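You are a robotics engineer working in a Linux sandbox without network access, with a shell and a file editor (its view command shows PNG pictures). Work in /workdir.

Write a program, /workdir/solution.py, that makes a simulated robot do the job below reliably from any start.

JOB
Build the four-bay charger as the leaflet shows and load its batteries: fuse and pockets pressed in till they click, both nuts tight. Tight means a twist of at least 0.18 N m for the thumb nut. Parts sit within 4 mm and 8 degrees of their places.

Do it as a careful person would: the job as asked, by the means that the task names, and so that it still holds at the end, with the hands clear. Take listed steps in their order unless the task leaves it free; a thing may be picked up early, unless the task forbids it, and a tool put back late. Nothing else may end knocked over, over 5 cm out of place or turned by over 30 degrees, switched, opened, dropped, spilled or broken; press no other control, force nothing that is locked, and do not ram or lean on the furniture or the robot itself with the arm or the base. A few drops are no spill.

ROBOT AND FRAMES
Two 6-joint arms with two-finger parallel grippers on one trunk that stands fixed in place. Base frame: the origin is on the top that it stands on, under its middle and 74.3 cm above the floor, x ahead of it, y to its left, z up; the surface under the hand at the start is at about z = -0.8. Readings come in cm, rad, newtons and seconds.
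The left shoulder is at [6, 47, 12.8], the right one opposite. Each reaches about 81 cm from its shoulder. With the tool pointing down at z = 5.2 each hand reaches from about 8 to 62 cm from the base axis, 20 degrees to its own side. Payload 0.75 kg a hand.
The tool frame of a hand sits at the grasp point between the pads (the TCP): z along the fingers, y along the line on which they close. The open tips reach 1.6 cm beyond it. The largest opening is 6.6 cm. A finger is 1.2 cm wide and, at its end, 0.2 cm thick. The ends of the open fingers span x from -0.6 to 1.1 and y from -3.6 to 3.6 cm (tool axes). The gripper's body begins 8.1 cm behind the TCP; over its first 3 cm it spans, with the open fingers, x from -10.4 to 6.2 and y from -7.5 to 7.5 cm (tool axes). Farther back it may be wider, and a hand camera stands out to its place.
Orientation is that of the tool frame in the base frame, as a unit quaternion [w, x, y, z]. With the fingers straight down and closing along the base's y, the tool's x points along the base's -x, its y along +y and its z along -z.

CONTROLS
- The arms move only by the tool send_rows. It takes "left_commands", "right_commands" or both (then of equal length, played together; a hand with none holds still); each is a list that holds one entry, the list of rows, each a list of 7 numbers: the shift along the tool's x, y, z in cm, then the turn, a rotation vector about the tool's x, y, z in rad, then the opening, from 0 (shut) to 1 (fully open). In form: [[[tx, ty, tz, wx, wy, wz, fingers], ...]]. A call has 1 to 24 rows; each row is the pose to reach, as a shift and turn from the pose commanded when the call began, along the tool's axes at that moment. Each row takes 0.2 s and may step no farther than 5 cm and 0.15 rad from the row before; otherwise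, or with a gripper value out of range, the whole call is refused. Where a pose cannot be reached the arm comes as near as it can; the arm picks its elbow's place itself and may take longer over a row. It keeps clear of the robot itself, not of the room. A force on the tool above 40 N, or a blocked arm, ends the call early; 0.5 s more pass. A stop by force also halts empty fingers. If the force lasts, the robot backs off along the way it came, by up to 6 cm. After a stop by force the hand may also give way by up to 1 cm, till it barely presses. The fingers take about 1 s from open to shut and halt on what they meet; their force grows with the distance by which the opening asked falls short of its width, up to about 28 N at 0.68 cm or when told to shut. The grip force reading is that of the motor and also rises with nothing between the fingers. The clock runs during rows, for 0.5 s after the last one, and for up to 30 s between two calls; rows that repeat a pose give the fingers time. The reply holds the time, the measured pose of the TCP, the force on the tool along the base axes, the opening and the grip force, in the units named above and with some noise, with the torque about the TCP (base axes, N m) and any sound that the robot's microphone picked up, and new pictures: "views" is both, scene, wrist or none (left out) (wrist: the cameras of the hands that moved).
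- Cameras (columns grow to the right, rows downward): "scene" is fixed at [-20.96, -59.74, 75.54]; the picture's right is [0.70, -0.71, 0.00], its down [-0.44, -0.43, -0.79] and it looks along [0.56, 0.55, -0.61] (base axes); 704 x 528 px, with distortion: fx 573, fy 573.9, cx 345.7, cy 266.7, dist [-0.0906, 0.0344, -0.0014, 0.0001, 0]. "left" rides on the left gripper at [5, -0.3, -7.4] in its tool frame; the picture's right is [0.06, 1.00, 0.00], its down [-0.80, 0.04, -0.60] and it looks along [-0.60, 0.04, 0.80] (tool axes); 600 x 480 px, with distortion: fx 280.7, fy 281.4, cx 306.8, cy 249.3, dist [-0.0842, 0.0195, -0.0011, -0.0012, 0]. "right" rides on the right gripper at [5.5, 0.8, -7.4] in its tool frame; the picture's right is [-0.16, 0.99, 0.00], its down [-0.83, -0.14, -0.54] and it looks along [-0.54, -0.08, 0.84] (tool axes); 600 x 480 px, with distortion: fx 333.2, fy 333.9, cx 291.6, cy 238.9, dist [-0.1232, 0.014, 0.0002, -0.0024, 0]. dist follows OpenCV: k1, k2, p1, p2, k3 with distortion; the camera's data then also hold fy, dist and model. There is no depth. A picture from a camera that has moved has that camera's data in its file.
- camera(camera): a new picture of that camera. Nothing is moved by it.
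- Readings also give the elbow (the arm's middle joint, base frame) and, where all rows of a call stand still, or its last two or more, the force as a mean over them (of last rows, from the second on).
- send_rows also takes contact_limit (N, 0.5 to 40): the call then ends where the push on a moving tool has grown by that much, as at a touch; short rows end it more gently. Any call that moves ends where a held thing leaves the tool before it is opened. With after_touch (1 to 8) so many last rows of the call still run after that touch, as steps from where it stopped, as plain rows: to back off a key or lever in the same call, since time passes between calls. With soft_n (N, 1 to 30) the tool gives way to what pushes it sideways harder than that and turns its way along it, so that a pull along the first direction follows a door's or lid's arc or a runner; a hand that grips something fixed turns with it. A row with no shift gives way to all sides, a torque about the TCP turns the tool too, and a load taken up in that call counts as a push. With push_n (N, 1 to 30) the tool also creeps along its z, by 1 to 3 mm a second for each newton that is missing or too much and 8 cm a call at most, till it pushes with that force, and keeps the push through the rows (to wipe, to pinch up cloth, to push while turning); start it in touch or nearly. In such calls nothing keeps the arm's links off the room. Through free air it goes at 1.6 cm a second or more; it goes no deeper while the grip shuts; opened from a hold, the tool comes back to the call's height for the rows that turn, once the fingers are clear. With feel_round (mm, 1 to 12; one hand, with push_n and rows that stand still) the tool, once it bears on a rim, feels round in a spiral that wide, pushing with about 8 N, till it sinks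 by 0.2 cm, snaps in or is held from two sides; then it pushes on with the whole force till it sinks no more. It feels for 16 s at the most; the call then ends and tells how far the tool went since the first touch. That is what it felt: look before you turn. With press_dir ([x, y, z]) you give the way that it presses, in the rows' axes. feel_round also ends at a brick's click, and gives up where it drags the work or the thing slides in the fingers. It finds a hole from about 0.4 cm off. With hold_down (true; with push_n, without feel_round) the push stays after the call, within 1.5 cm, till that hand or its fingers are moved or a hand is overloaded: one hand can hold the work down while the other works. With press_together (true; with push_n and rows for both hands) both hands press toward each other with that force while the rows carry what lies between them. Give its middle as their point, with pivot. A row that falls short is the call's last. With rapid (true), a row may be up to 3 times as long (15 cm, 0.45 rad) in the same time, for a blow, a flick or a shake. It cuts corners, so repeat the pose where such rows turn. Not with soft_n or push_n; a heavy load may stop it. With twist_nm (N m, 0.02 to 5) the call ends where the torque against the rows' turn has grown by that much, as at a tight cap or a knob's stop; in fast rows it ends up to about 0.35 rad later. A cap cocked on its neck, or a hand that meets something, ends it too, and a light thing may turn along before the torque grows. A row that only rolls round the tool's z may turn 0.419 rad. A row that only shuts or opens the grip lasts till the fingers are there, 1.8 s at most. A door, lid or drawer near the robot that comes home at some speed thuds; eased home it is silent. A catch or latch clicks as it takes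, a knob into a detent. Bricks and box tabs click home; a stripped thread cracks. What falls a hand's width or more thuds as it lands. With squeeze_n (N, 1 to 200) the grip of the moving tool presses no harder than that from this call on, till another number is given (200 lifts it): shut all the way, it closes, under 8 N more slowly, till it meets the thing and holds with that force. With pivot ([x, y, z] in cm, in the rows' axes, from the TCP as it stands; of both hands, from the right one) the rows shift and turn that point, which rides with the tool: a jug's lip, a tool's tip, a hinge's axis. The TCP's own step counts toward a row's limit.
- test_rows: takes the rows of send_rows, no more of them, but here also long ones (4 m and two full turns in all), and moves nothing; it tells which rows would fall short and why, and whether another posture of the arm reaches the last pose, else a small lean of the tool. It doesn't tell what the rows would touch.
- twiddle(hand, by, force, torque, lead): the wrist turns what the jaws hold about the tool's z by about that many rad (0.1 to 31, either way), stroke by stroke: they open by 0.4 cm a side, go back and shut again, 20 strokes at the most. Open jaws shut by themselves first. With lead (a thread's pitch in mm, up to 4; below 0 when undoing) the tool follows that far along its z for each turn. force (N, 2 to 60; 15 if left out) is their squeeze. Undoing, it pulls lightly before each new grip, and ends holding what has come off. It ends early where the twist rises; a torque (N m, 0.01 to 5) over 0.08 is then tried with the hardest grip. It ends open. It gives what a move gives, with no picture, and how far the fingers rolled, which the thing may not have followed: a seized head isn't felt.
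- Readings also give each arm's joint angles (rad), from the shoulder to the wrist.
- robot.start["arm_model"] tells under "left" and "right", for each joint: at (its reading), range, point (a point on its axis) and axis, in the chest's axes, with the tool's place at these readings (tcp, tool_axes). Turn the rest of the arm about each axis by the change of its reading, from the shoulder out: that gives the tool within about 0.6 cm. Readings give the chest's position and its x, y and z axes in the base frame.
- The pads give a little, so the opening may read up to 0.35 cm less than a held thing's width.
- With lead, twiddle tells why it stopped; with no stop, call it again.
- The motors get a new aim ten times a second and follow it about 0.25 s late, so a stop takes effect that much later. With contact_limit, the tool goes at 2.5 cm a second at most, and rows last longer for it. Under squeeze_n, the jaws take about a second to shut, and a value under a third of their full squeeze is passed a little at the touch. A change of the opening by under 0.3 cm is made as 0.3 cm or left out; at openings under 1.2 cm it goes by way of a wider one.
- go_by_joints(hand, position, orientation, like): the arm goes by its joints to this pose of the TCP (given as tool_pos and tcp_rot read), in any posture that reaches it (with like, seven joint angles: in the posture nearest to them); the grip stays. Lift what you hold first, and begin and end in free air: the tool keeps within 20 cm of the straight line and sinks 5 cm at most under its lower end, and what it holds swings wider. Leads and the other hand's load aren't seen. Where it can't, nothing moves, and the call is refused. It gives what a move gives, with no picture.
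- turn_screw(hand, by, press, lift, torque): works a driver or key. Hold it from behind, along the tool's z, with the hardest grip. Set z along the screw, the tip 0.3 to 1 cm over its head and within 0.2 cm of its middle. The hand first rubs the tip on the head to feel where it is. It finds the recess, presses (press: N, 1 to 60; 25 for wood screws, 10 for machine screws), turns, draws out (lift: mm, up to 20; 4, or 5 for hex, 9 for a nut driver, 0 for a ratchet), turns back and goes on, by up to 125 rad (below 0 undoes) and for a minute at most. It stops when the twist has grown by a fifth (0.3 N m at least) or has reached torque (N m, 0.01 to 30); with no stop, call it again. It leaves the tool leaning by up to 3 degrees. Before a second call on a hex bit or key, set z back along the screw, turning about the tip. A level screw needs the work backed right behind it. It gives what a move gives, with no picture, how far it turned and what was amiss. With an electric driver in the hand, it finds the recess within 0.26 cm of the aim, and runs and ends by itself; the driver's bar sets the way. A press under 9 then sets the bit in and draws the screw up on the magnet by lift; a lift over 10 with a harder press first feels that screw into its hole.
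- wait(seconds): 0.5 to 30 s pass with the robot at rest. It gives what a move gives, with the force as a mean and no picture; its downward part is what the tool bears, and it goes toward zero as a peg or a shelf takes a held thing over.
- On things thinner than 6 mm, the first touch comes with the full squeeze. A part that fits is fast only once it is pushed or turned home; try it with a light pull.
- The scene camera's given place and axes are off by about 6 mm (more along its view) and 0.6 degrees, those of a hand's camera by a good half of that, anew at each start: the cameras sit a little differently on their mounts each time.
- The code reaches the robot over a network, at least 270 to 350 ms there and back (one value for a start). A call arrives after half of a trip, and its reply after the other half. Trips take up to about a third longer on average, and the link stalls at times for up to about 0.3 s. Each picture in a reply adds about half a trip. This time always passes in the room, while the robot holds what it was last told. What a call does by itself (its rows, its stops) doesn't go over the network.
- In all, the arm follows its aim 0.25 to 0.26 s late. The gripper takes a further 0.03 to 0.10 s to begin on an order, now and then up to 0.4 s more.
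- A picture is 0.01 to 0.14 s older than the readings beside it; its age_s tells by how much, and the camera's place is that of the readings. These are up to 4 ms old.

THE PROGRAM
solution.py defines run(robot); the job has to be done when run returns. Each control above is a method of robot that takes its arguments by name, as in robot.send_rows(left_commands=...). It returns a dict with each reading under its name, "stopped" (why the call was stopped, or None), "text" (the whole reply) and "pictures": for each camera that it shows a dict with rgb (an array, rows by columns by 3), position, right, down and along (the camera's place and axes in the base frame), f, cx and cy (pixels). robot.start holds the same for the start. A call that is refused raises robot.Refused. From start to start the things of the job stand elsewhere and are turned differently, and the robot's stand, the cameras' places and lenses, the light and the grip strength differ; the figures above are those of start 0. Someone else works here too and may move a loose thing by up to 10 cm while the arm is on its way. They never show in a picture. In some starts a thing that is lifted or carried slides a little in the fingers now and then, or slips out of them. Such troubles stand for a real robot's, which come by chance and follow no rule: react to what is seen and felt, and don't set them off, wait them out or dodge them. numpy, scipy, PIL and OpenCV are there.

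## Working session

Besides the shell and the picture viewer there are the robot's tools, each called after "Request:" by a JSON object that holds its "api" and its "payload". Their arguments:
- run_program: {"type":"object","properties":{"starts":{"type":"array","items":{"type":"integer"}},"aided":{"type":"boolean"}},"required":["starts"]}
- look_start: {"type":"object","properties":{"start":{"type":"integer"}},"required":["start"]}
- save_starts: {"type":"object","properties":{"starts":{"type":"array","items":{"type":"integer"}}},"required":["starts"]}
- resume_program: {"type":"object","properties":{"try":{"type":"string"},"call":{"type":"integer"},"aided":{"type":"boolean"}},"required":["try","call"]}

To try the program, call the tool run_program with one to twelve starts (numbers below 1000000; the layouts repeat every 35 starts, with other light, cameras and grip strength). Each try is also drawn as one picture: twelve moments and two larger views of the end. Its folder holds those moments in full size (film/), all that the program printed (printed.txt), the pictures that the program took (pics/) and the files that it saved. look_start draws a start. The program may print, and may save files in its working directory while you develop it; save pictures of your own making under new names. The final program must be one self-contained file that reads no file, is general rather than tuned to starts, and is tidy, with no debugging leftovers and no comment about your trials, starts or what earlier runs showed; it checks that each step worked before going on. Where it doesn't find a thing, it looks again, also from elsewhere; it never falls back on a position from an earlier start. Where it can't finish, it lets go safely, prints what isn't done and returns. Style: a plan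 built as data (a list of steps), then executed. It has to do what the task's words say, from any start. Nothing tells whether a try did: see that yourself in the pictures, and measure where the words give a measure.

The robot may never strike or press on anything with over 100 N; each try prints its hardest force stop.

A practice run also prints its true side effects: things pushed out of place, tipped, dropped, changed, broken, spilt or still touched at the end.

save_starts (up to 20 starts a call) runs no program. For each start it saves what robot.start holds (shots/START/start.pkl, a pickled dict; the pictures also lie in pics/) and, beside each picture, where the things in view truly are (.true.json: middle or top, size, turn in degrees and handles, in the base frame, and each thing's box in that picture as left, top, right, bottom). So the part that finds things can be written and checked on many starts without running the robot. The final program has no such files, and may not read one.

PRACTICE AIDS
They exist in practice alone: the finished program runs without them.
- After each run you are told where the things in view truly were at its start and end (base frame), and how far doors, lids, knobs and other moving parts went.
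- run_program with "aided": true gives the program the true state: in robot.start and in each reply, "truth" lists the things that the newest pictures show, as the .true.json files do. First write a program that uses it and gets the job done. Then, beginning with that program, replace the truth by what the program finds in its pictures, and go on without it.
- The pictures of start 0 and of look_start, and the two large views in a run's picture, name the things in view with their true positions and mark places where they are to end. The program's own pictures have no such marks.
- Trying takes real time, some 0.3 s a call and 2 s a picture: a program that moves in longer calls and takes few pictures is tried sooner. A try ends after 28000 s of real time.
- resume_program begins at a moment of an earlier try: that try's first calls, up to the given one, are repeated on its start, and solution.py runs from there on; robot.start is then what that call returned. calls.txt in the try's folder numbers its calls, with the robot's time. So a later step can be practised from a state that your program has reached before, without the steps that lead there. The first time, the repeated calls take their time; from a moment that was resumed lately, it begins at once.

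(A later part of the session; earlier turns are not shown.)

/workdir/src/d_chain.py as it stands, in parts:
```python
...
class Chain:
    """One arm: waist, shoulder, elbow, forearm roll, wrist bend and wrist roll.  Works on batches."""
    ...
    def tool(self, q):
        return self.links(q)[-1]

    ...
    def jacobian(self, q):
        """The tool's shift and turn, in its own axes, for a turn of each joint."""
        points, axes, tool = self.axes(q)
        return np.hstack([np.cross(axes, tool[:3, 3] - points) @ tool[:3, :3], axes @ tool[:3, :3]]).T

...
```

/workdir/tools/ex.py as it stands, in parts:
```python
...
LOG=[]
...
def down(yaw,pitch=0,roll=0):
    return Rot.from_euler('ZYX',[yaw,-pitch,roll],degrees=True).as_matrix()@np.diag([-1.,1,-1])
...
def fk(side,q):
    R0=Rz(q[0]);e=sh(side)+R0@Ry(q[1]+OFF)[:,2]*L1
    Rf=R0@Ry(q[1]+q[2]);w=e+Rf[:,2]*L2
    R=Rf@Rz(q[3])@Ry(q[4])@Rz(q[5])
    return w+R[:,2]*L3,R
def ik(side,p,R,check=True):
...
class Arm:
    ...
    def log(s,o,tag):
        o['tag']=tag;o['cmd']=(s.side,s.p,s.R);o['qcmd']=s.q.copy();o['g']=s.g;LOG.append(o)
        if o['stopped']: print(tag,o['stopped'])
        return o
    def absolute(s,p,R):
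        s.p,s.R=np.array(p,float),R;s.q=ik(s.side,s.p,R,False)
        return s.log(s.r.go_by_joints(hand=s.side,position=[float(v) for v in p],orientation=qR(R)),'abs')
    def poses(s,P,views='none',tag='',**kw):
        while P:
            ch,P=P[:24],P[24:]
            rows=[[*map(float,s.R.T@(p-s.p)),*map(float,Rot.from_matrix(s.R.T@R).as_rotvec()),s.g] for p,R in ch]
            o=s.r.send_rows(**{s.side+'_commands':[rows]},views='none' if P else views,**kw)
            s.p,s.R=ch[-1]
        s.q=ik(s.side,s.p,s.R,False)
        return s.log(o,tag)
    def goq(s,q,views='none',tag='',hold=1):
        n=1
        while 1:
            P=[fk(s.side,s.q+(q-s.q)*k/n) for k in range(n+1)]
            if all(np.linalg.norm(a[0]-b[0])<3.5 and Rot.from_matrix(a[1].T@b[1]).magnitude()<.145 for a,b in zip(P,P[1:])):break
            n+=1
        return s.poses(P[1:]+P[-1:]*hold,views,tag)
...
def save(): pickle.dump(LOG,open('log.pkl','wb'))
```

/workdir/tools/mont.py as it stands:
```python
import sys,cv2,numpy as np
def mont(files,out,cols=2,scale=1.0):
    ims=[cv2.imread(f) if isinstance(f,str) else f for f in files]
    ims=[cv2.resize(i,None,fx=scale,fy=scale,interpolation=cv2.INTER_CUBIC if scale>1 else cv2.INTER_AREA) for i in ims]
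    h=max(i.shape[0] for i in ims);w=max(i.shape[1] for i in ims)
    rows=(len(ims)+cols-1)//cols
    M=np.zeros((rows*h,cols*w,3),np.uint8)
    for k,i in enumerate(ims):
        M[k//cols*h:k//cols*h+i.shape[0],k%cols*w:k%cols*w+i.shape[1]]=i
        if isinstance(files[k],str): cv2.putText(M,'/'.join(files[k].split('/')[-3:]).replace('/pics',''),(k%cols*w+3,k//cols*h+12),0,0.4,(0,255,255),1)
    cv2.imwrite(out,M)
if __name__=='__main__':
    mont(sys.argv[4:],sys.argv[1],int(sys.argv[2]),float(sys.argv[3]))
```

View /workdir/start0/pics/000_scene.png

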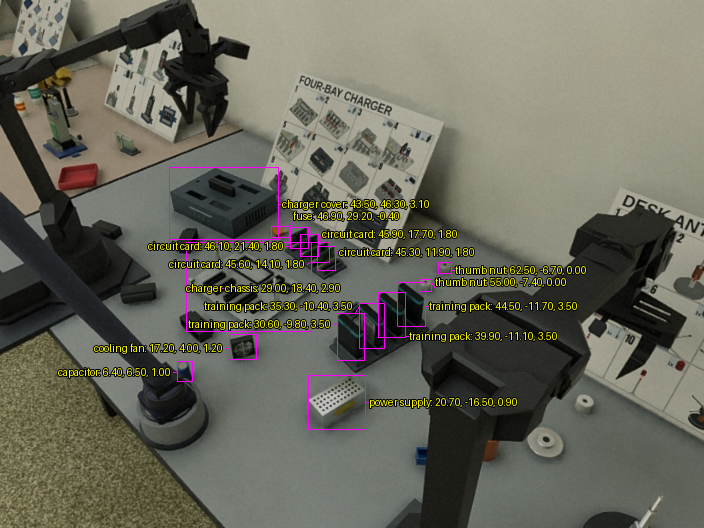

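View /workdir/tmp/b.png

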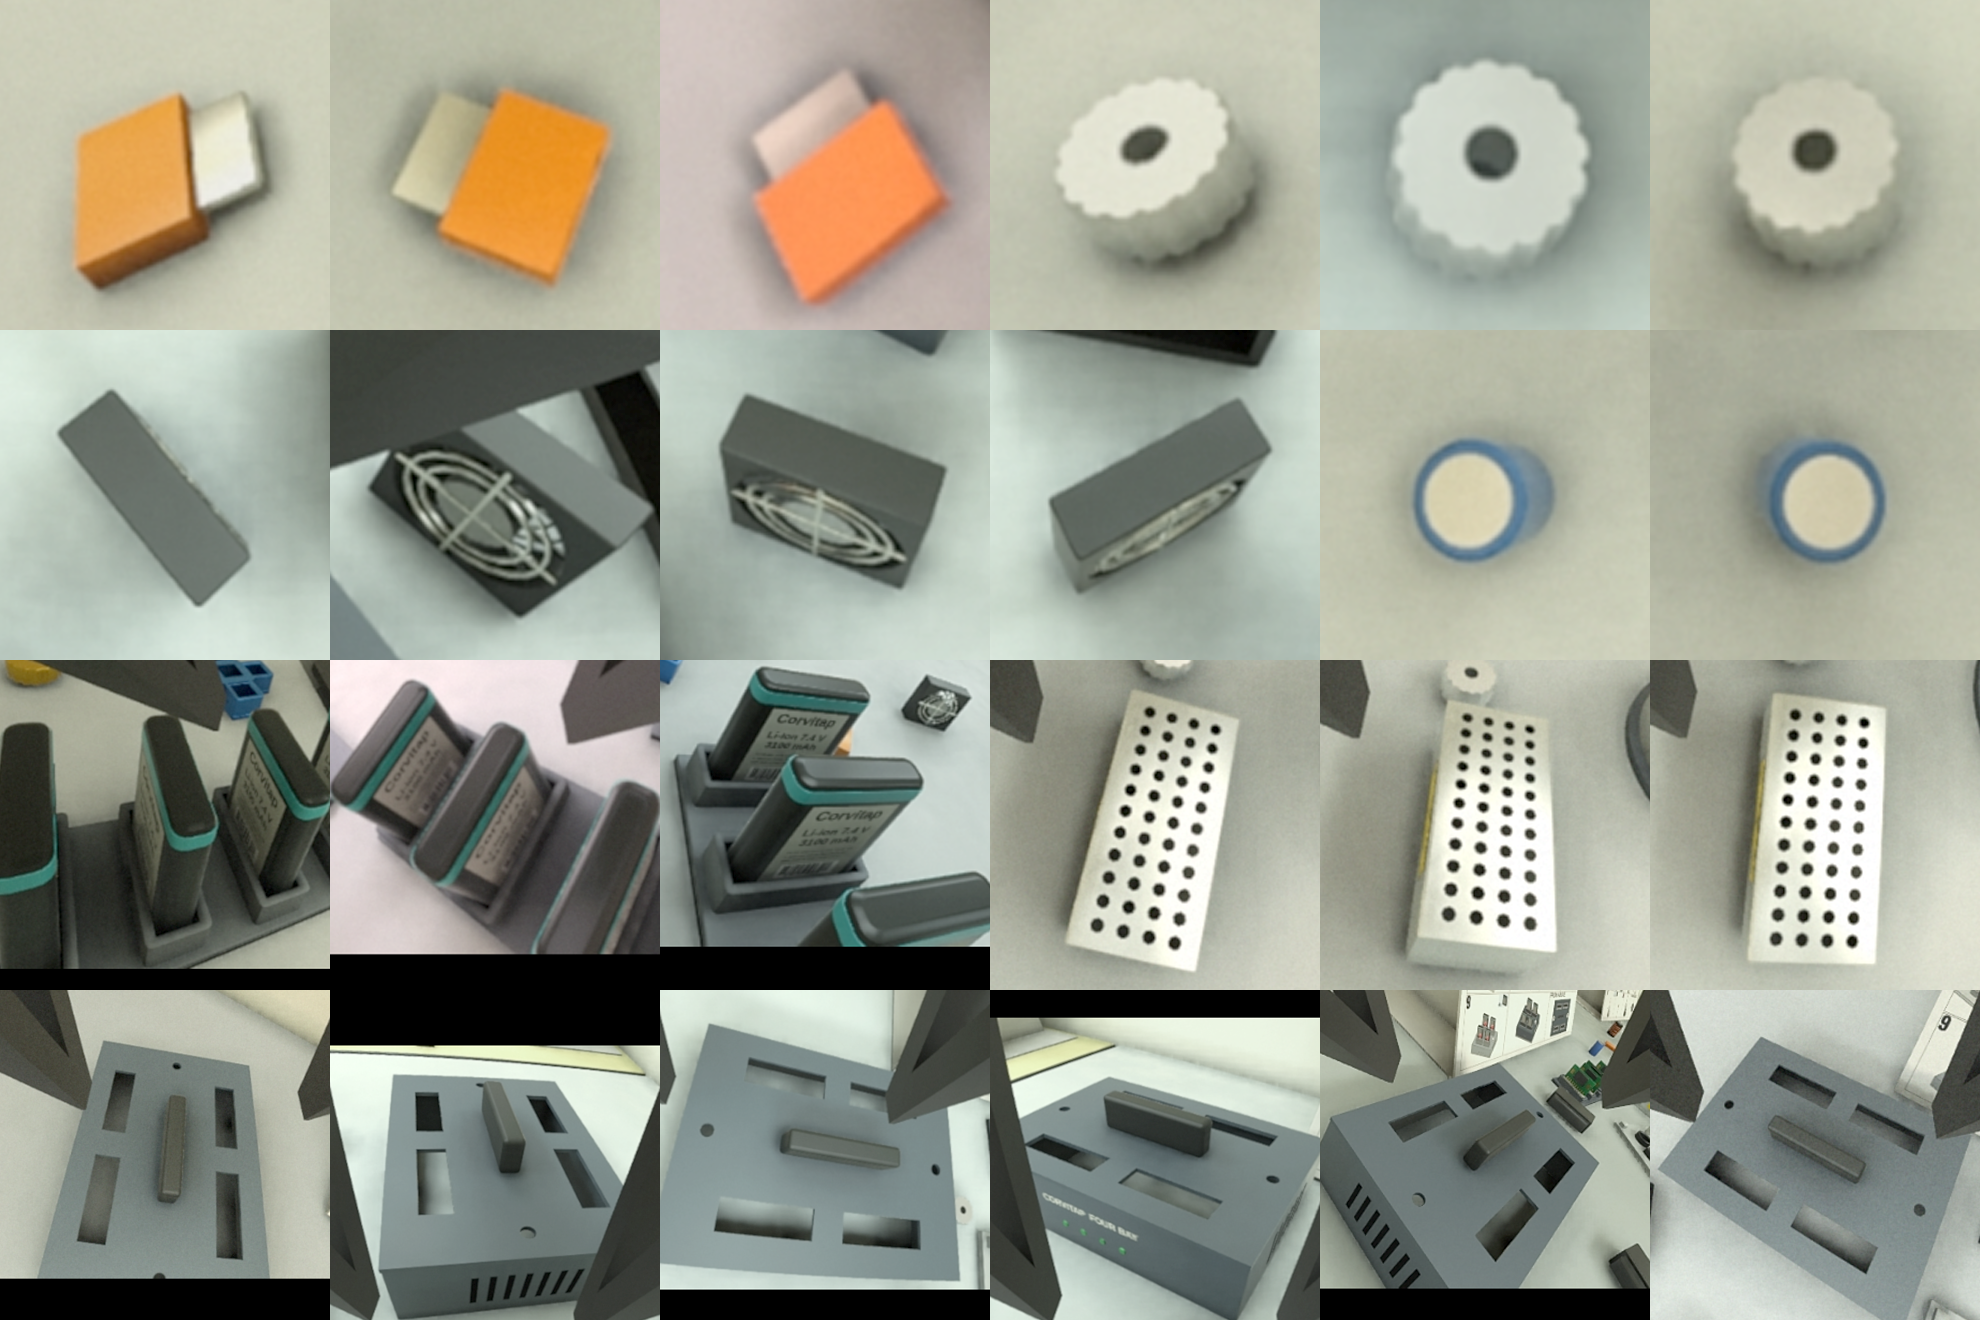

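View /workdir/tmp/a.png

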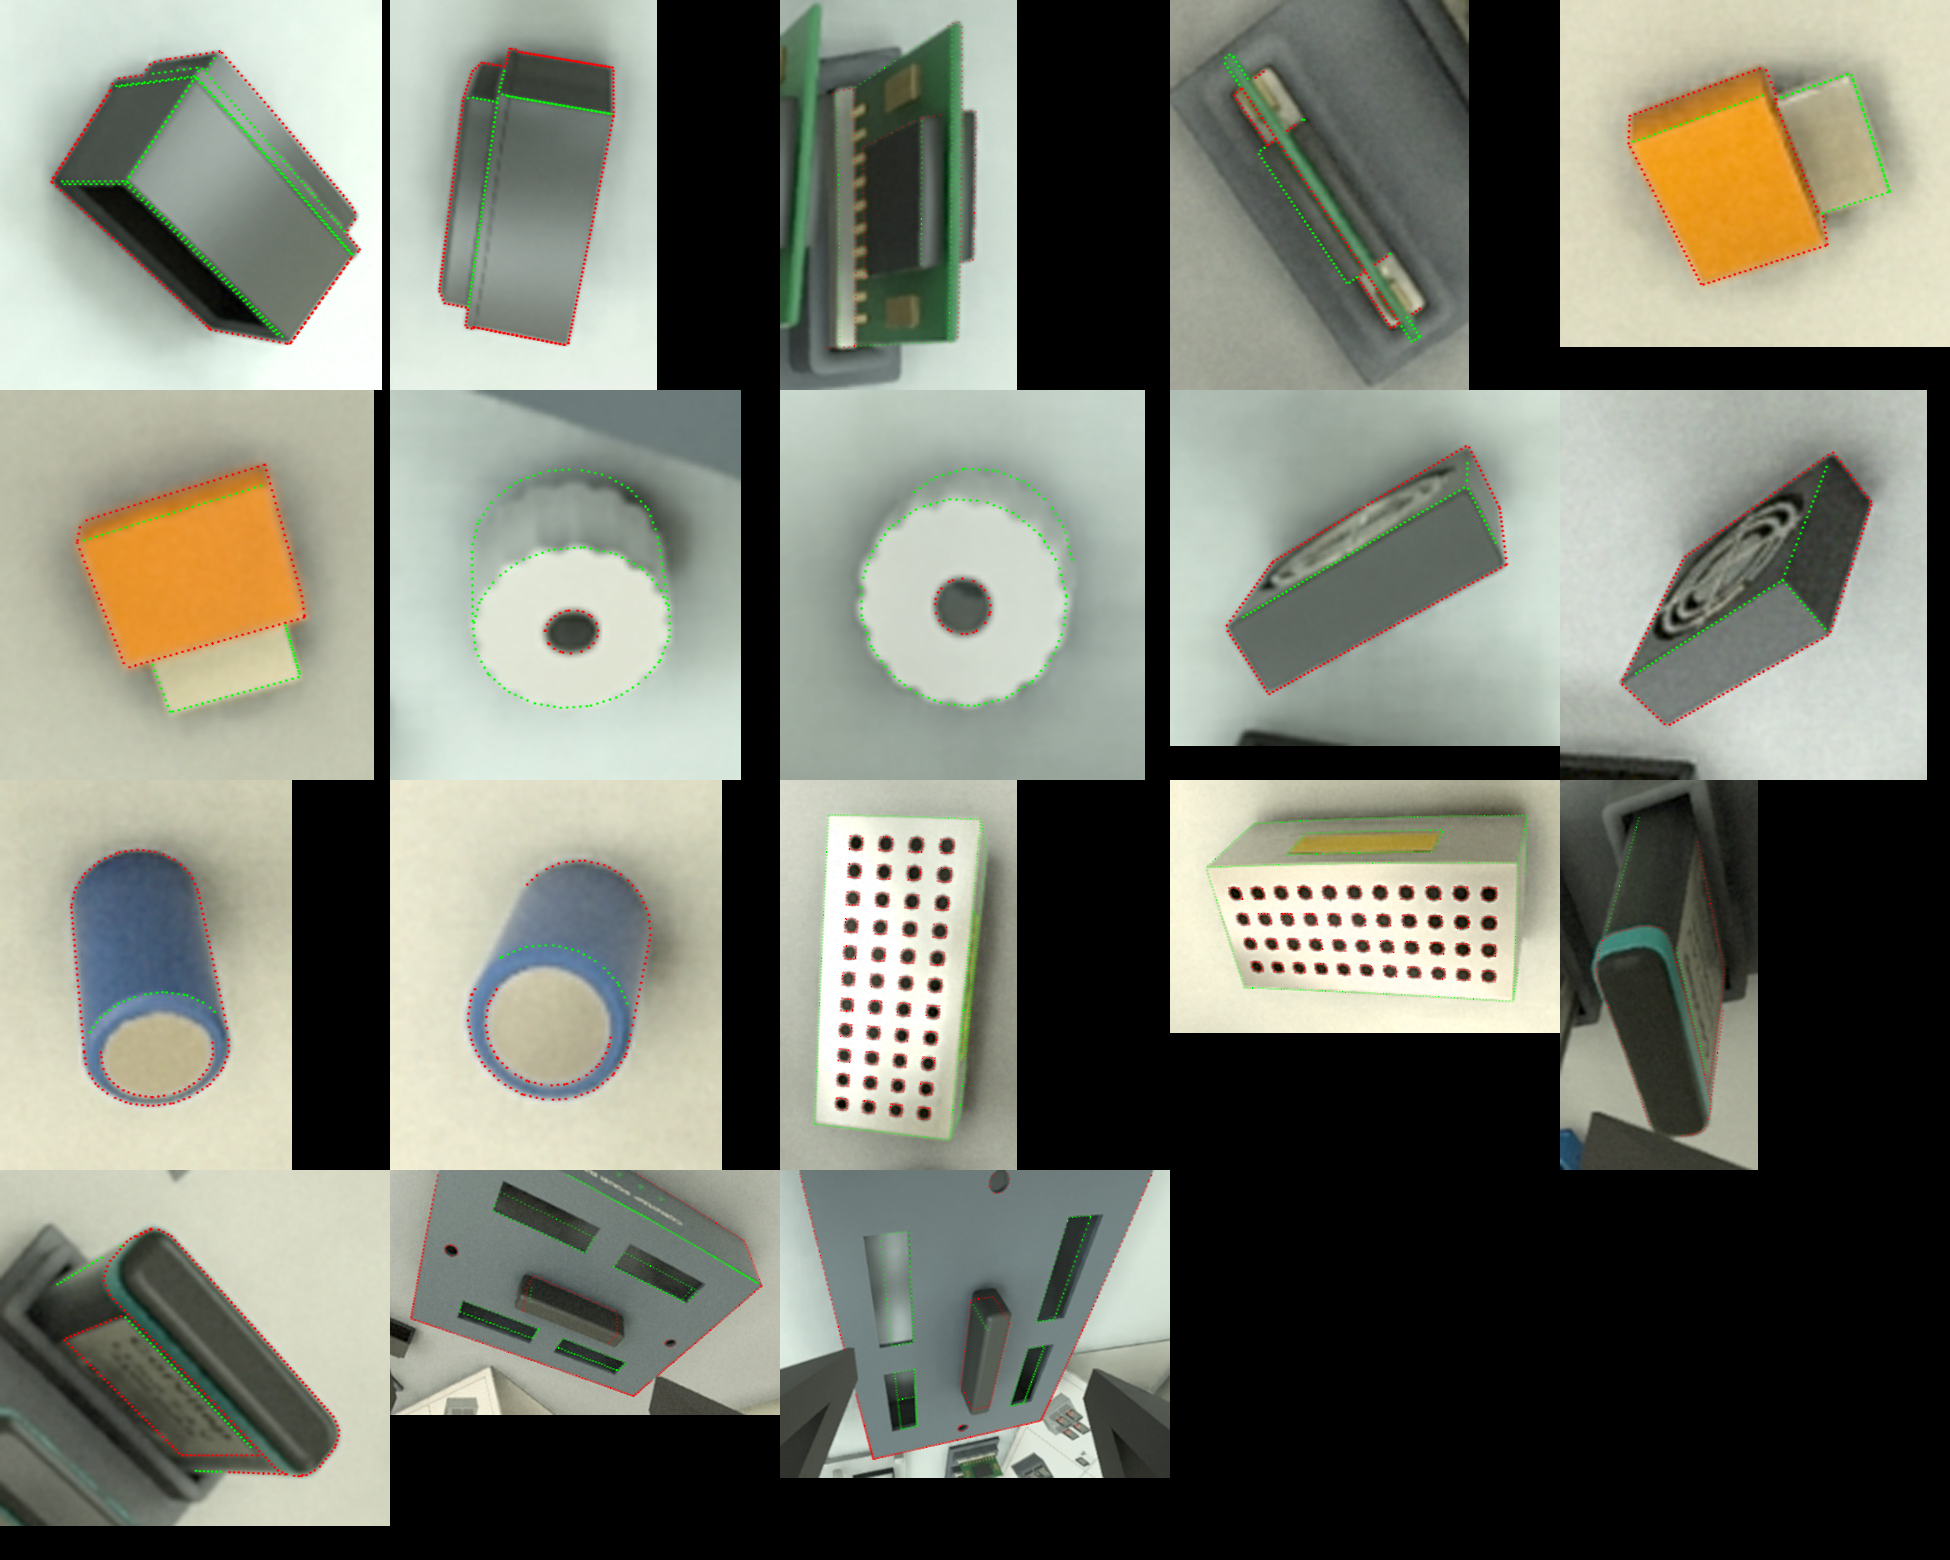

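View /workdir/tmp/c.png

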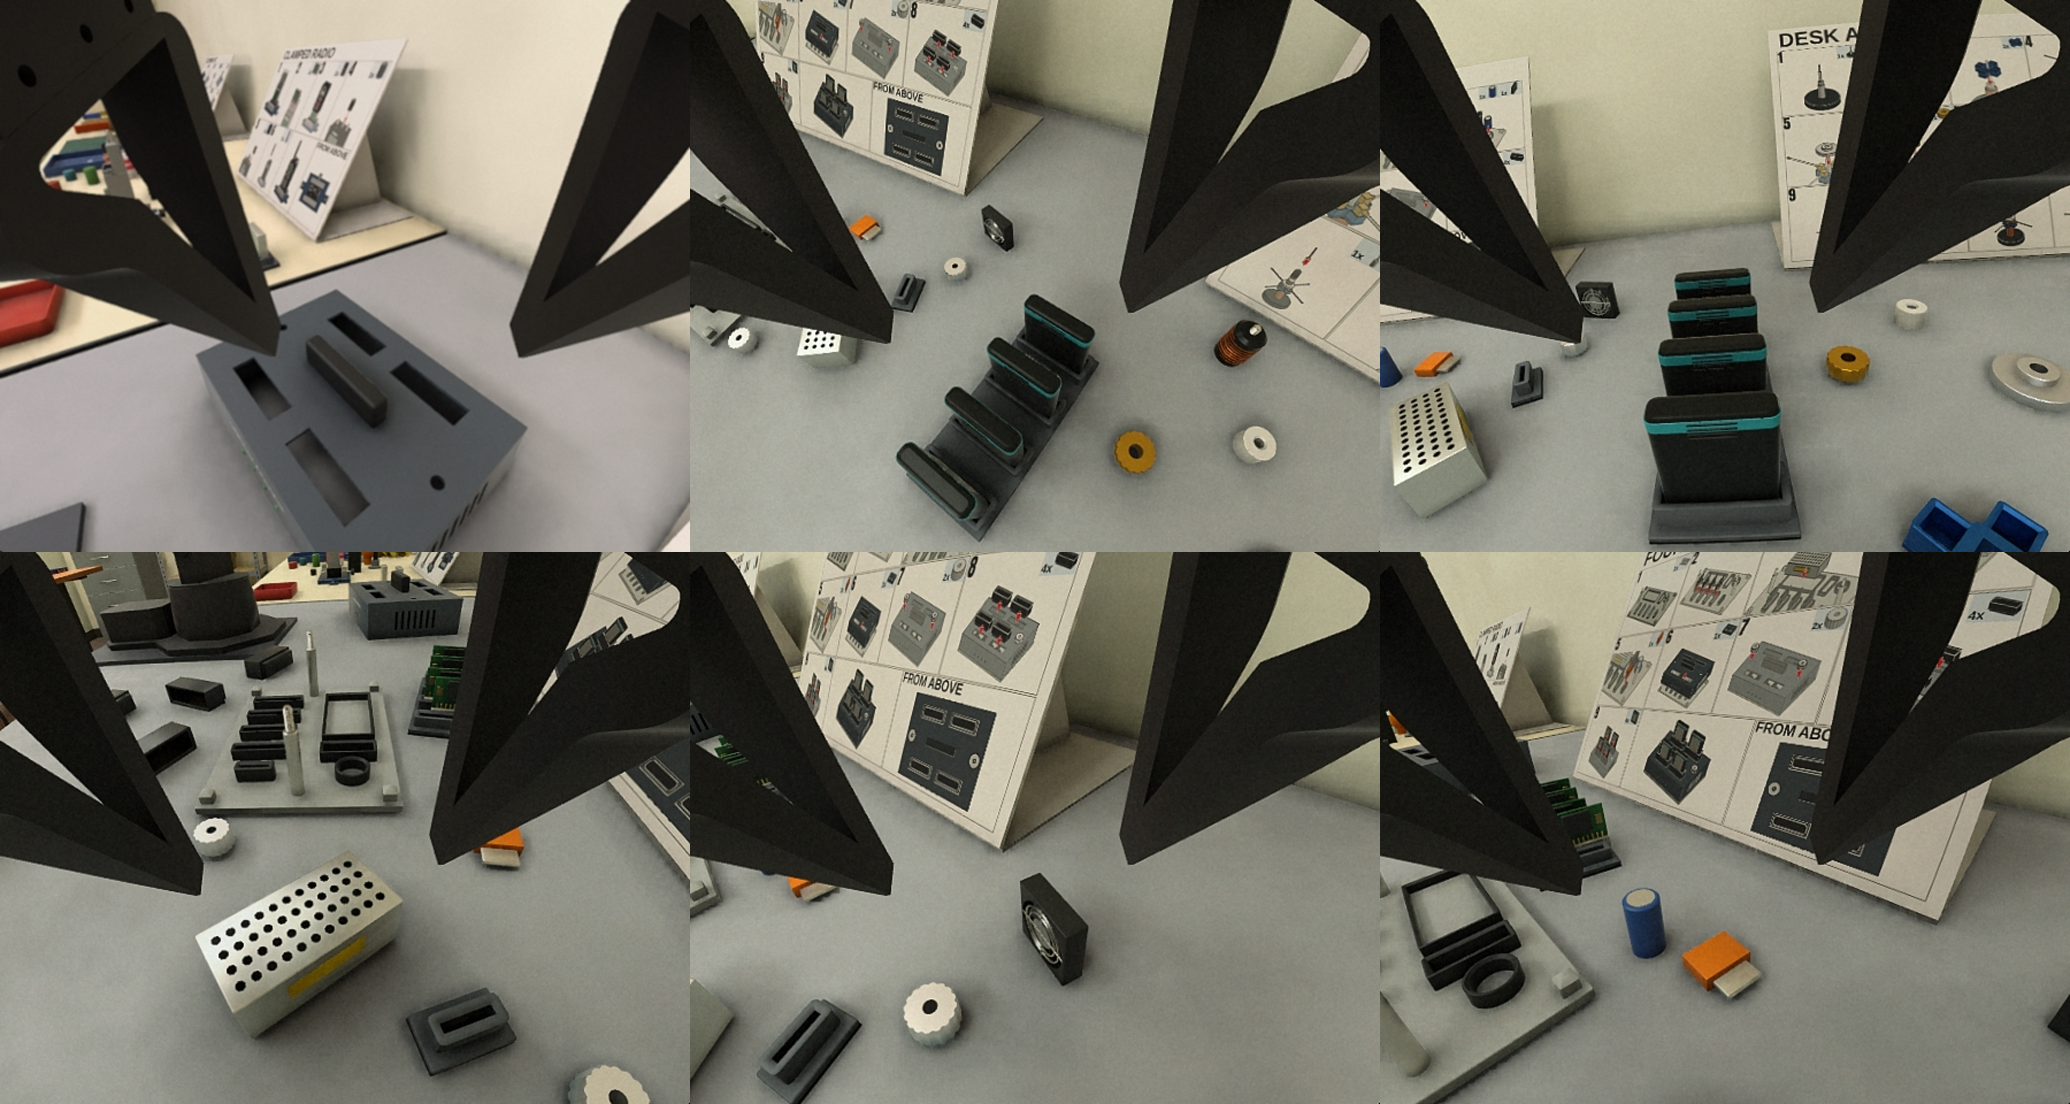

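```bash
cd /workdir && cat > tmp/q.py <<'EOF'
import sys;sys.path.insert(0,'/workdir/tools')
from dev import *
L=pickle.load(open('runs/005_start2/log.pkl','rb'))
from collections import Counter
print(Counter(o.get('tag') for o in L))
ch={s:Chain(L[0]['arm_model'][s],np.array([0,0,12.8])) for s in('left','right')}
print(L[1]['text'][:1500]); print(L[-1]['text'][:600])
n=0
for o in L[1:]:
    s=o['cmd'][0];c=ch[s]
    if o['pictures']: continue
    q=np.array(o[s+'_joint angles'])[Chain.MOVING]*c.signs
    T=c.tool(q);w=np.r_[T[:3,:3].T@o[s+'_ft_force']/100,T[:3,:3].T@o[s+'_wrist_torque']]
    tau=c.jacobian(q).T@w
    if n>2 and n<60: print(o['tag'],np.round((o['qcmd']-q0c)*1e3).astype(int),np.round((q-q0)*1e3).astype(int),np.round((o['qcmd']-q)*1e3).astype(int),tau)
    q0=q;q0c=o['qcmd'];n+=1
EOF
OMP_NUM_THREADS=1 python tmp/q.py
```

```text
Counter({'cal': 36, 'step0': 13, 'step1': 13, 'step2': 13, 'step3': 13, 'step4': 13, 'step5': 13, 'out0': 4, 'back0': 4, 'out1': 4, 'back1': 4, 'out2': 4, 'back2': 4, 'out3': 4, 'back3': 4, 'out4': 4, 'back4': 4, 'out5': 4, 'back5': 4, 'abs': 2, 'base': 2, '': 2, None: 1})
time: 2.3
left_tool_pos: [33.15, 39.84, 24.53]
left_tcp_rot: [-0.011, 0.0, 1.0, 0.002]
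left_ft_force: [5.0, -0.9, 3.2]
left_wrist_torque: [-0.02, 0.07, 0.0]
left_grip_width: 6.59
left_grasp_force: 0.1
left_joint angles: [0.257, -0.243, 0.0, 1.777, 0.002, 1.632, 0.255]
left_elbow: [4.61, 47.39, 43.41]
right_tool_pos: [33.86, -24.3, 25.11]
right_tcp_rot: [-0.008, -0.002, 1.0, -0.005]
right_ft_force: [0.3, 0.6, 0.1]
right_wrist_torque: [0.05, -0.01, 0.01]
right_grip_width: 6.59
right_grasp_force: 0.0
right_joint angles: [0.682, 0.014, 0.0, 1.478, 0.002, 1.669, 0.679]
right_elbow: [11.0, -42.99, 42.7]
chest position: [0.0, 0.0, 12.8]
chest axes: [[1.0, 0.0001, 0.0], [-0.0001, 1.0, 0.0], [0.0, 0.0, 1.0]]
time: 334.8
left_tool_pos: [33.12, 39.9, 24.37]
left_tcp_rot: [-0.01, 0.002, 1.0, 0.003]
left_ft_force: [4.6, -2.0, 3.2]
left_wrist_torque: [0.09, 0.17, -0.02]
left_grip_width: 6.59
left_grasp_force: 0.1
left_joint angles: [0.255, -0.246, 0.0, 1.782, 0.0, 1.627, 0.251]
left_elbow: [4.5, 47.4, 43.4]
right_tool_pos: [33.28, -39.92, 24.58]
right_tcp_rot: [-0.009, -0.002, 1.0, -0.002]
right_ft_force: [4.8, 1.7, 1.3]
right_wrist_torque: [0.01, -0.15, -0.01]
right_grip_width: 6.59
right_grasp_force: 0.0
right_joint angles: [0.253, -0.243, 0.0, 1.773, 0.002, 1.628, 0.25]
right_elbow: [4.61, -47.4, 43
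out0 [-120    0    0    0    0    0] [-129   17  -13    2    0   -2] [  5 -19 -16  -2   9   0] [-0.37 -0.44 -1.68 -0.11 -1.74 -0.02]
out1 [60 60  0  0  0  0] [68 47  2  0  4  2] [ -3  -6 -18  -2   5  -2] [ 0.42  1.11  2.26  0.19  2.06 -0.01]
out1 [   0 -120    0    0    0    0] [ -2 -96   0   0  -2  -2] [ -1 -30 -18  -2   7   0] [-0.28 -1.24 -3.06 -0.06 -2.9  -0.01]
out2 [ 0 60 60  0  0  0] [ 0 37 59 -2 -2  0] [ -1  -7 -17   0   9   0] [-0.01 -1.44 -1.58  0.02 -0.86  0.  ]
out2 [   0    0 -120    0    0    0] [   0    2 -117    0    7    0] [ -1  -9 -20   0   2   0] [0.2  1.33 2.65 0.1  2.5  0.03]
out3 [ 0  0 60 60  0  0] [ 0  1 58 58 -3 -2] [ -1 -10 -18   2   5   2] [ 0.49 -1.27 -1.48  0.15 -0.92 -0.03]
out3 [   0    0    0 -120    0    0] [   0    0    2 -112    1    2] [ -1 -10 -20  -6   4   0] [ 0.09  1.41  2.36  0.1   1.89 -0.05]
out4 [ 0  0  0 60 60  0] [  0   0 -11  54  63   0] [ -1 -10  -9   0   1   0] [ 0.21  1.27  2.31  0.02  1.96 -0.  ]
out4 [   0    0    0    0 -120    0] [   0    0    2    0 -111    0] [ -1 -10 -11   0  -8   0] [-0.04 -0.2   0.84  0.02  1.22  0.  ]
out5 [ 0  0  0  0 60 60] [ 0  6  9  0 43 59] [ -1 -16 -20   0   9   1] [-0.17 -1.63 -2.53 -0.05 -1.96 -0.05]
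out5 [   0    0    0    0    0 -120] [   0    0    0    0    0 -115] [ -1 -16 -20   0   9  -4] [-0.    0.11 -0.43  0.07 -0.65  0.05]
step0 [ 4  0  0  0  0 60] [ 0  0 -2 -1  4 56] [  3 -16 -18   1   5   0] [ 0.13 -0.21 -0.37  0.03 -0.29  0.01]
step0 [4 0 0 0 0 0] [3 0 0 1 0 3] [  4 -16 -18   0   5  -3] [-0.13  0.15  0.43 -0.12  0.41  0.02]
step0 [4 0 0 0 0 0] [ 4 -2 -9  0  5 -1] [  4 -14  -9   0   0  -2] [-0.08  1.86  2.93 -0.06  2.33  0.01]
step0 [4 0 0 0 0 0] [ 3  0 -1  0 -2  1] [  5 -14  -8   0   2  -3] [-0.13 -0.93 -1.24 -0.06 -0.85 -0.01]
step0 [-4  0  0  0  0  0] [ 2  0  5  0 -3 -3] [ -1 -14 -13   0   5   0] [-0.48 -1.35 -2.01 -0.21 -1.54 -0.01]
step0 [-4  0  0  0  0  0] [-2  0 -7  0 12  2] [ -3 -14  -6   0  -7  -2] [ 0.34  1.31  2.62  0.08  2.33 -0.02]
step0 [-4  0  0  0  0  0] [-5  2 -2  0 -4 -2] [ -2 -16  -4   0  -3   0] [ 0.63 -0.85 -0.57  0.2  -0.07 -0.01]
step0 [-4  0  0  0  0  0] [-3  0  4  0 -5  0] [ -3 -16  -8   0   2   0] [ 0.23 -1.84 -2.02  0.02 -1.21  0.01]
step0 [-4  0  0  0  0  0] [-5  0  0  2  0 -2] [ -2 -16  -8  -2   2   2] [ 0.32 -1.07 -1.57  0.06 -1.16  0.06]
step0 [-4  0  0  0  0  0] [-4  0 -2  0  9  0] [ -2 -16  -6  -2  -7   2] [ 0.24  1.26  2.54  0.02  2.28 -0.02]
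step0 [-4  0  0  0  0  0] [-3  0  0  0 -5  0] [ -3 -16  -6  -2  -2   2] [ 0.18 -1.2  -1.84  0.05 -1.42  0.02]
step0 [-8  0  0  0  0  0] [-11   0  10   0  -9   2] [  0 -16 -16  -2   7   0] [ 0.06 -1.5  -2.28 -0.02 -1.75  0.02]
step0 [20  0  0  0  0  0] [18  0  2  2 -2  2] [  2 -16 -18  -4   9  -2] [0.61 0.43 0.46 0.14 0.21 0.01]
step1 [0 4 0 0 0 0] [ 0 -2 -5 -4  7  0] [  2 -10 -13   0   2  -2] [-0.02  1.22  2.59  0.02  2.36 -0.02]
step1 [0 4 0 0 0 0] [ 1  2 -4 -1  2  0] [ 1 -8 -9  1  0 -2] [ 0.35 -0.94 -0.99  0.12 -0.51  0.  ]
step1 [0 4 0 0 0 0] [ 0  0  9  0 -7  0] [  1  -4 -18   1   7  -2] [ 0.27 -1.77 -1.86  0.04 -1.05 -0.04]
step1 [0 4 0 0 0 0] [0 5 0 0 3 0] [  1  -5 -18   1   4  -2] [-0.48  1.72  3.19 -0.23  2.73  0.03]
step1 [ 0 -4  0  0  0  0] [  0   5 -14   0   9   0] [  1 -14  -4   1  -5  -2] [ 0.06  1.11  2.74 -0.01  2.61  0.02]
step1 [ 0 -4  0  0  0  0] [ 0  0  4  0 -3  0] [  1 -18  -8   1  -2  -2] [-0.18 -1.27 -1.81 -0.11 -1.36 -0.05]
step1 [ 0 -4  0  0  0  0] [ 0  0 -4  1  3  0] [  1 -22  -4   0  -5  -2] [-0.08 -0.77 -1.14 -0.07 -0.84  0.02]
step1 [ 0 -4  0  0  0  0] [ 0  0 11  0 -9  0] [  1 -26 -15   0   4  -2] [-0.47  0.91 -0.1  -0.22 -0.8  -0.02]
step1 [ 0 -4  0  0  0  0] [  0   0 -18   0  14   0] [  1 -30   3   0 -10  -2] [-0.59  1.51  2.   -0.28  1.43 -0.  ]
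step1 [ 0 -4  0  0  0  0] [  0   0  11   2 -10   0] [  1 -34  -8  -2   0  -2] [-0.48 -1.31 -3.23 -0.18 -3.09  0.04]
step1 [ 0 -4  0  0  0  0] [0 0 0 0 2 0] [  1 -38  -8  -2  -2  -2] [ 0.37  1.69  0.73  0.08 -0.3   0.03]
step1 [ 0 -8  0  0  0  0] [-1 -7  0 -2  0  0] [  2 -39  -8   0  -2  -2] [-0.35 -0.56 -2.03 -0.07 -2.13  0.  ]
step1 [ 0 20  0  0  0  0] [ 1 -2  7  0 -7  0] [  1 -17 -15   0   5  -2] [ 0.48 -0.37 -0.8   0.12 -0.74 -0.  ]
step2 [0 0 4 0 0 0] [ 0  0  7  0 -4  0] [  1 -17 -18   0   9  -2] [ 0.29 -1.33 -2.38  0.07 -1.98  0.  ]
step2 [0 0 4 0 0 0] [0 0 1 2 0 0] [  1 -17 -15  -2   9  -2] [ 0.06 -0.64 -1.03 -0.02 -0.86  0.02]
step2 [0 0 4 0 0 0] [ 0  0 -3  0 11  0] [  1 -17  -8  -2  -2  -2] [-0.05  1.35  2.47 -0.09  2.1   0.01]
step2 [0 0 4 0 0 0] [ 0  0  7  0 -6  0] [  1 -17 -11  -2   4  -2] [-0.07 -1.44 -2.18 -0.05 -1.65 -0.01]
step2 [ 0  0 -4  0  0  0] [ 0  0  3  0 -1  0] [  1 -17 -18  -2   5  -2] [-0.28  1.05  1.42 -0.17  0.98  0.01]
step2 [ 0  0 -4  0  0  0] [  0   0 -19   0  14   0] [  1 -17  -3  -2  -9  -2] [ 0.06  2.04  2.87 -0.02  2.15 -0.  ]
step2 [ 0  0 -4  0  0  0] [ 0  0 -2  0  0  0] [  1 -17  -5  -2  -9  -2] [-0.16  1.88  2.78 -0.08  2.17  0.04]
step2 [ 0  0 -4  0  0  0] [ 0  0  0  2 -6  0] [  1 -17  -9  -4  -3  -2] [-0.45  0.3   0.28 -0.26  0.21 -0.02]
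step2 [ 0  0 -4  0  0  0] [ 0  0 -1  0 -1  0] [  1 -17 -12  -4  -2  -2] [-0.59  1.56  2.49 -0.26  2.01  0.04]
step2 [ 0  0 -4  0  0  0] [ 0  0 -6 -4 -4  0] [  1 -17 -10   0   2  -2] [-0.24 -1.28 -1.7   0.01 -1.21  0.01]
step2 [ 0  0 -4  0  0  0] [0 0 2 0 0 0] [  1 -17 -16   0   2  -2] [-0.27  1.17  1.27 -0.06  0.78 -0.04]
step2 [ 0  0 -8  0  0  0] [ 0  0 -9  0  4  0] [  1 -17 -15   0  -2  -2] [ 0.2   1.08  1.9   0.01  1.65 -0.  ]
step2 [ 0  0 20  0  0  0] [ 0  0  9  0 -2  0] [  1 -17  -4   0   0  -2] [-0.1  -1.31 -1.82  0.   -1.32  0.01]
step3 [0 0 0 4 0 0] [ 0  0  5  0 -2  0] [  1 -17  -9   4   2  -2] [-0.09 -0.99 -0.91 -0.05 -0.42 -0.01]
step3 [0 0 0 4 0 0] [0 0 0 0 0 0] [  1 -17  -9   8   2  -2] [-0.54 -0.53 -0.8  -0.22 -0.59 -0.02]
step3 [0 0 0 4 0 0] [ 0  0  0  9 -2  0] [  1 -17  -9   3   4  -2] [-0.34  0.13 -0.14 -0.15 -0.27 -0.  ]
step3 [0 0 0 4 0 0] [ 0  0  4  0 -1  1] [  1 -17 -13   7   5  -3] [-0.   -1.04 -1.89 -0.03 -1.58  0.01]
step3 [ 0  0  0 -4  0  0] [ 0  0  5  0 -4  0] [  1 -17 -18   3   9  -3] [-0.4   0.88  0.97 -0.17  0.59 -0.02]
step3 [ 0  0  0 -4  0  0] [0 0 0 0 0 0] [  1 -17 -18  -1   9  -3] [ 0.1   0.68  0.96  0.01  0.68 -0.  ]
step3 [ 0  0  0 -4  0  0] [ 0  0 -2 -3  4  0] [  1 -17 -16  -2   5  -3] [ 0.46  1.24  1.84  0.17  1.39 -0.05]
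```

```bash
cd /workdir && cat > tmp/q.py <<'EOF'
import sys;sys.path.insert(0,'/workdir/tools')
from dev import *
for st in (2,4,5,10):
    L=pickle.load(open(f'runs/005_start{st}/log.pkl','rb'))
    ch={s:Chain(L[0]['arm_model'][s],np.array([0,0,12.8])) for s in('left','right')}
    R=[]
    for o in L[1:]:
        s=o['cmd'][0];c=ch[s]
        if o['tag'] not in('step0','step5'): continue
        q=np.array(o[s+'_joint angles'])[Chain.MOVING]*c.signs
        R.append([*(np.round((o['qcmd']-q)*1e3)),o[s+'_tool_pos'][2]*100,o['time']*10,*o[s+'_ft_force']])
    R=np.array(R);print(st,s,q)
    for j in (1,2,4):print('  ',R[:,j].astype(int))
    print('  z',(R[:,6]-R[0,6]).astype(int)); print('  fz',R[:,10].round().astype(int))
print(np.diff(R[:,7]))
EOF
OMP_NUM_THREADS=1 python tmp/q.py; sed -n 60,64p runs/005_start2/calls.txt | cut -c1-400; ls runs/005_start2
```

```text
2 right [-1.13  0.77  0.62  0.01  1.72 -0.17]
   [-16 -16 -14 -14 -14 -14 -16 -16 -16 -16 -16 -16 -16 -19 -21 -19 -19 -19 -19 -19 -19 -19 -19 -21 -19 -19]
   [-18 -18  -9  -8 -13  -6  -4  -8  -8  -6  -6 -16 -18  -6 -15 -15 -15 -15  -6  -6  -1  -6  -6 -11 -11 -11]
   [ 5  5  0  2  5 -7 -3  2  2 -7 -2  7  9  2  5  5  4  4 -3 -5 -7  0  0  4  4  4]
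  z [  0   1  24  29  17  37  39  26  27  31  33  -4  -4   5 -18 -18 -18 -18   8   8  24  11  11  -9  -9  -9]
  fz [ 1  0 -4  2  3 -4  2  4  3 -3  3  4 -1  0  3  3 -1 -2 -4 -5 -4  3  4  3  0  1]
4 right [-1.13  0.42  1.2   0.01  1.48 -0.24]
   [ -9  -9  -9  -9  -9  -9  -9  -9  -9  -9  -9  -9  -9 -12 -12 -12 -12 -12 -12 -12 -12 -12 -12 -12 -12 -12]
   [ -9  -9  -9  -9  -9  -9  -9  -9  -9 -11 -12 -12 -12 -11 -11 -11 -11 -11 -11 -11 -11 -11 -11 -11 -11 -11]
   [1 2 2 2 2 2 2 2 2 4 4 4 4 4 4 4 4 4 4 4 4 4 4 4 4 4]
  z [  0   0   1   1   1   1  -1   1   0  -5 -12 -12 -11 -14 -14 -14 -14 -14 -14 -14 -14 -14 -14 -14 -14 -14]
  fz [ 1  1  1  0  0  0  0  2  2  3  1  1 -1 -1  1  2  0  0  0  0  1  0  1  0  0  0]
5 right [-1.15  0.47  1.13  0.04  1.45 -0.35]
   [ -8  -8  -8  -8  -8  -8  -8  -8  -8  -8  -8 -10 -10 -15 -15 -15 -15 -15 -15 -15 -15 -15 -15 -15 -15 -15]
   [-6 -6 -6 -6 -6 -6 -6 -6 -6 -4 -4 -4 -6 -4 -4 -4 -4 -4 -4 -4 -4 -4 -4 -4 -4 -4]
   [-3 -3 -3 -2 -2  0  0  2 -2 -2 -2 -3 -3  5  2  2  2  2  2  2  0 -2 -2 -5  0  0]
  z [  0   1   1   1   1   1   2   1   3   1   1  -6  -7 -33 -33 -33 -33 -33 -33 -33 -33 -33 -33 -33 -32 -33]
  fz [ 3  1  1  1  0  1  2  1  0  2  2 -2  0  0 -1  0  1  0 -1  0 -1 -1 -1 -3  1  0]
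10 right [-1.13  0.41  1.22  0.03  1.43 -0.26]
   [-11 -11 -11 -11 -11 -11 -11 -11 -11 -11 -11 -11 -11 -16 -16 -16 -16 -16 -16 -16 -16 -16 -16 -16 -16 -16]
   [ -8  -8  -8  -8  -8  -8  -8  -8  -8  -8  -8  -6  -6 -13 -13 -13 -11  -9 -11  -9  -9  -9  -9  -9  -9  -9]
   [ 2  2  2  2  0  0  0  0  0 -3 -3 -5 -3  9  0  0 -3 -3 -3 -3 -3 -5 -5  2  2  2]
  z [  0   1   2   2   1   0   1   2   0  -1   1   1   2 -42 -44 -44 -38 -38 -38 -38 -38 -38 -38 -34 -34 -34]
  fz [ 1  0  1  2 -2  3  2  1  0 -2 -2 -2  0  0 -3  0 -3  0 -2 -2 -2 -2 -2  1 -1 -1]
[ 10.  11.  10.  11.  10.  10.  11.  11.  10.  11.  10.  11. 548.  11.  11.  10.  10.  10.  11.  10.  10.  10.  11.  11.  10.]
60 135.4 s send_rows
61 136.4 s send_rows
62 137.5 s send_rows
63 138.6 s send_rows
64 139.6 s send_rows
calls.txt
film
film.png
log.pkl
pics
printed.txt
solution.py
```

```bash
cd /workdir && cat > solution.py <<'EOF'
import sys;sys.path.insert(0,'/workdir/tools')
from ex import *
def run(robot):
    LOG.append(robot.start)
    L=Arm(robot,'left');R=Arm(robot,'right')
    L.absolute([33,40,25],down(0));R.absolute([33,-40,25],down(0))
    rng=np.random.default_rng(2)
    for A in (L,R):
        home=A.q.copy();sg=1 if A is L else -1
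        for p in ([28,20,16],[28,5,16],[28,-6,16]):
            q=ik(A.side,np.array(p,float)*[1,sg,1],down(-50*sg))
            A.goq(q,tag='go')
            for k in range(8): A.log(robot.wait(seconds=.5),'wait')
            for k in range(5):
                d=rng.choice([-1,1],6)*.03
                A.goq(q+d,tag='off',hold=0)
                A.poses([fk(A.side,q+d*t) for t in np.linspace(1,0,7)[1:]],tag='ramp')
            for k in range(5):
                d=rng.choice([-1,1],6)*np.array([.008,.03,.018,.012,.012,.008])
                A.poses([fk(A.side,q+d*t*(-1)**i) for i,t in enumerate(np.linspace(1,0,10)) for _ in range(2)],tag='dither')
            for k in range(16):
                A.poses([(A.p+[0,0,-.1],A.R)],tag='down')
        A.goq(home)
    print(robot.test_rows(left_commands=[[[0,0,0,0,0,0,1]]]))
    print(robot.test_rows(left_commands=[[[-80,0,0,0,0,0,1]]]))
    o=robot.send_rows(left_commands=[[[0,0,0,0,0,0,1]]*4]);print(o['text'],o.keys())
    save()
EOF
```

```text
(no output)
```

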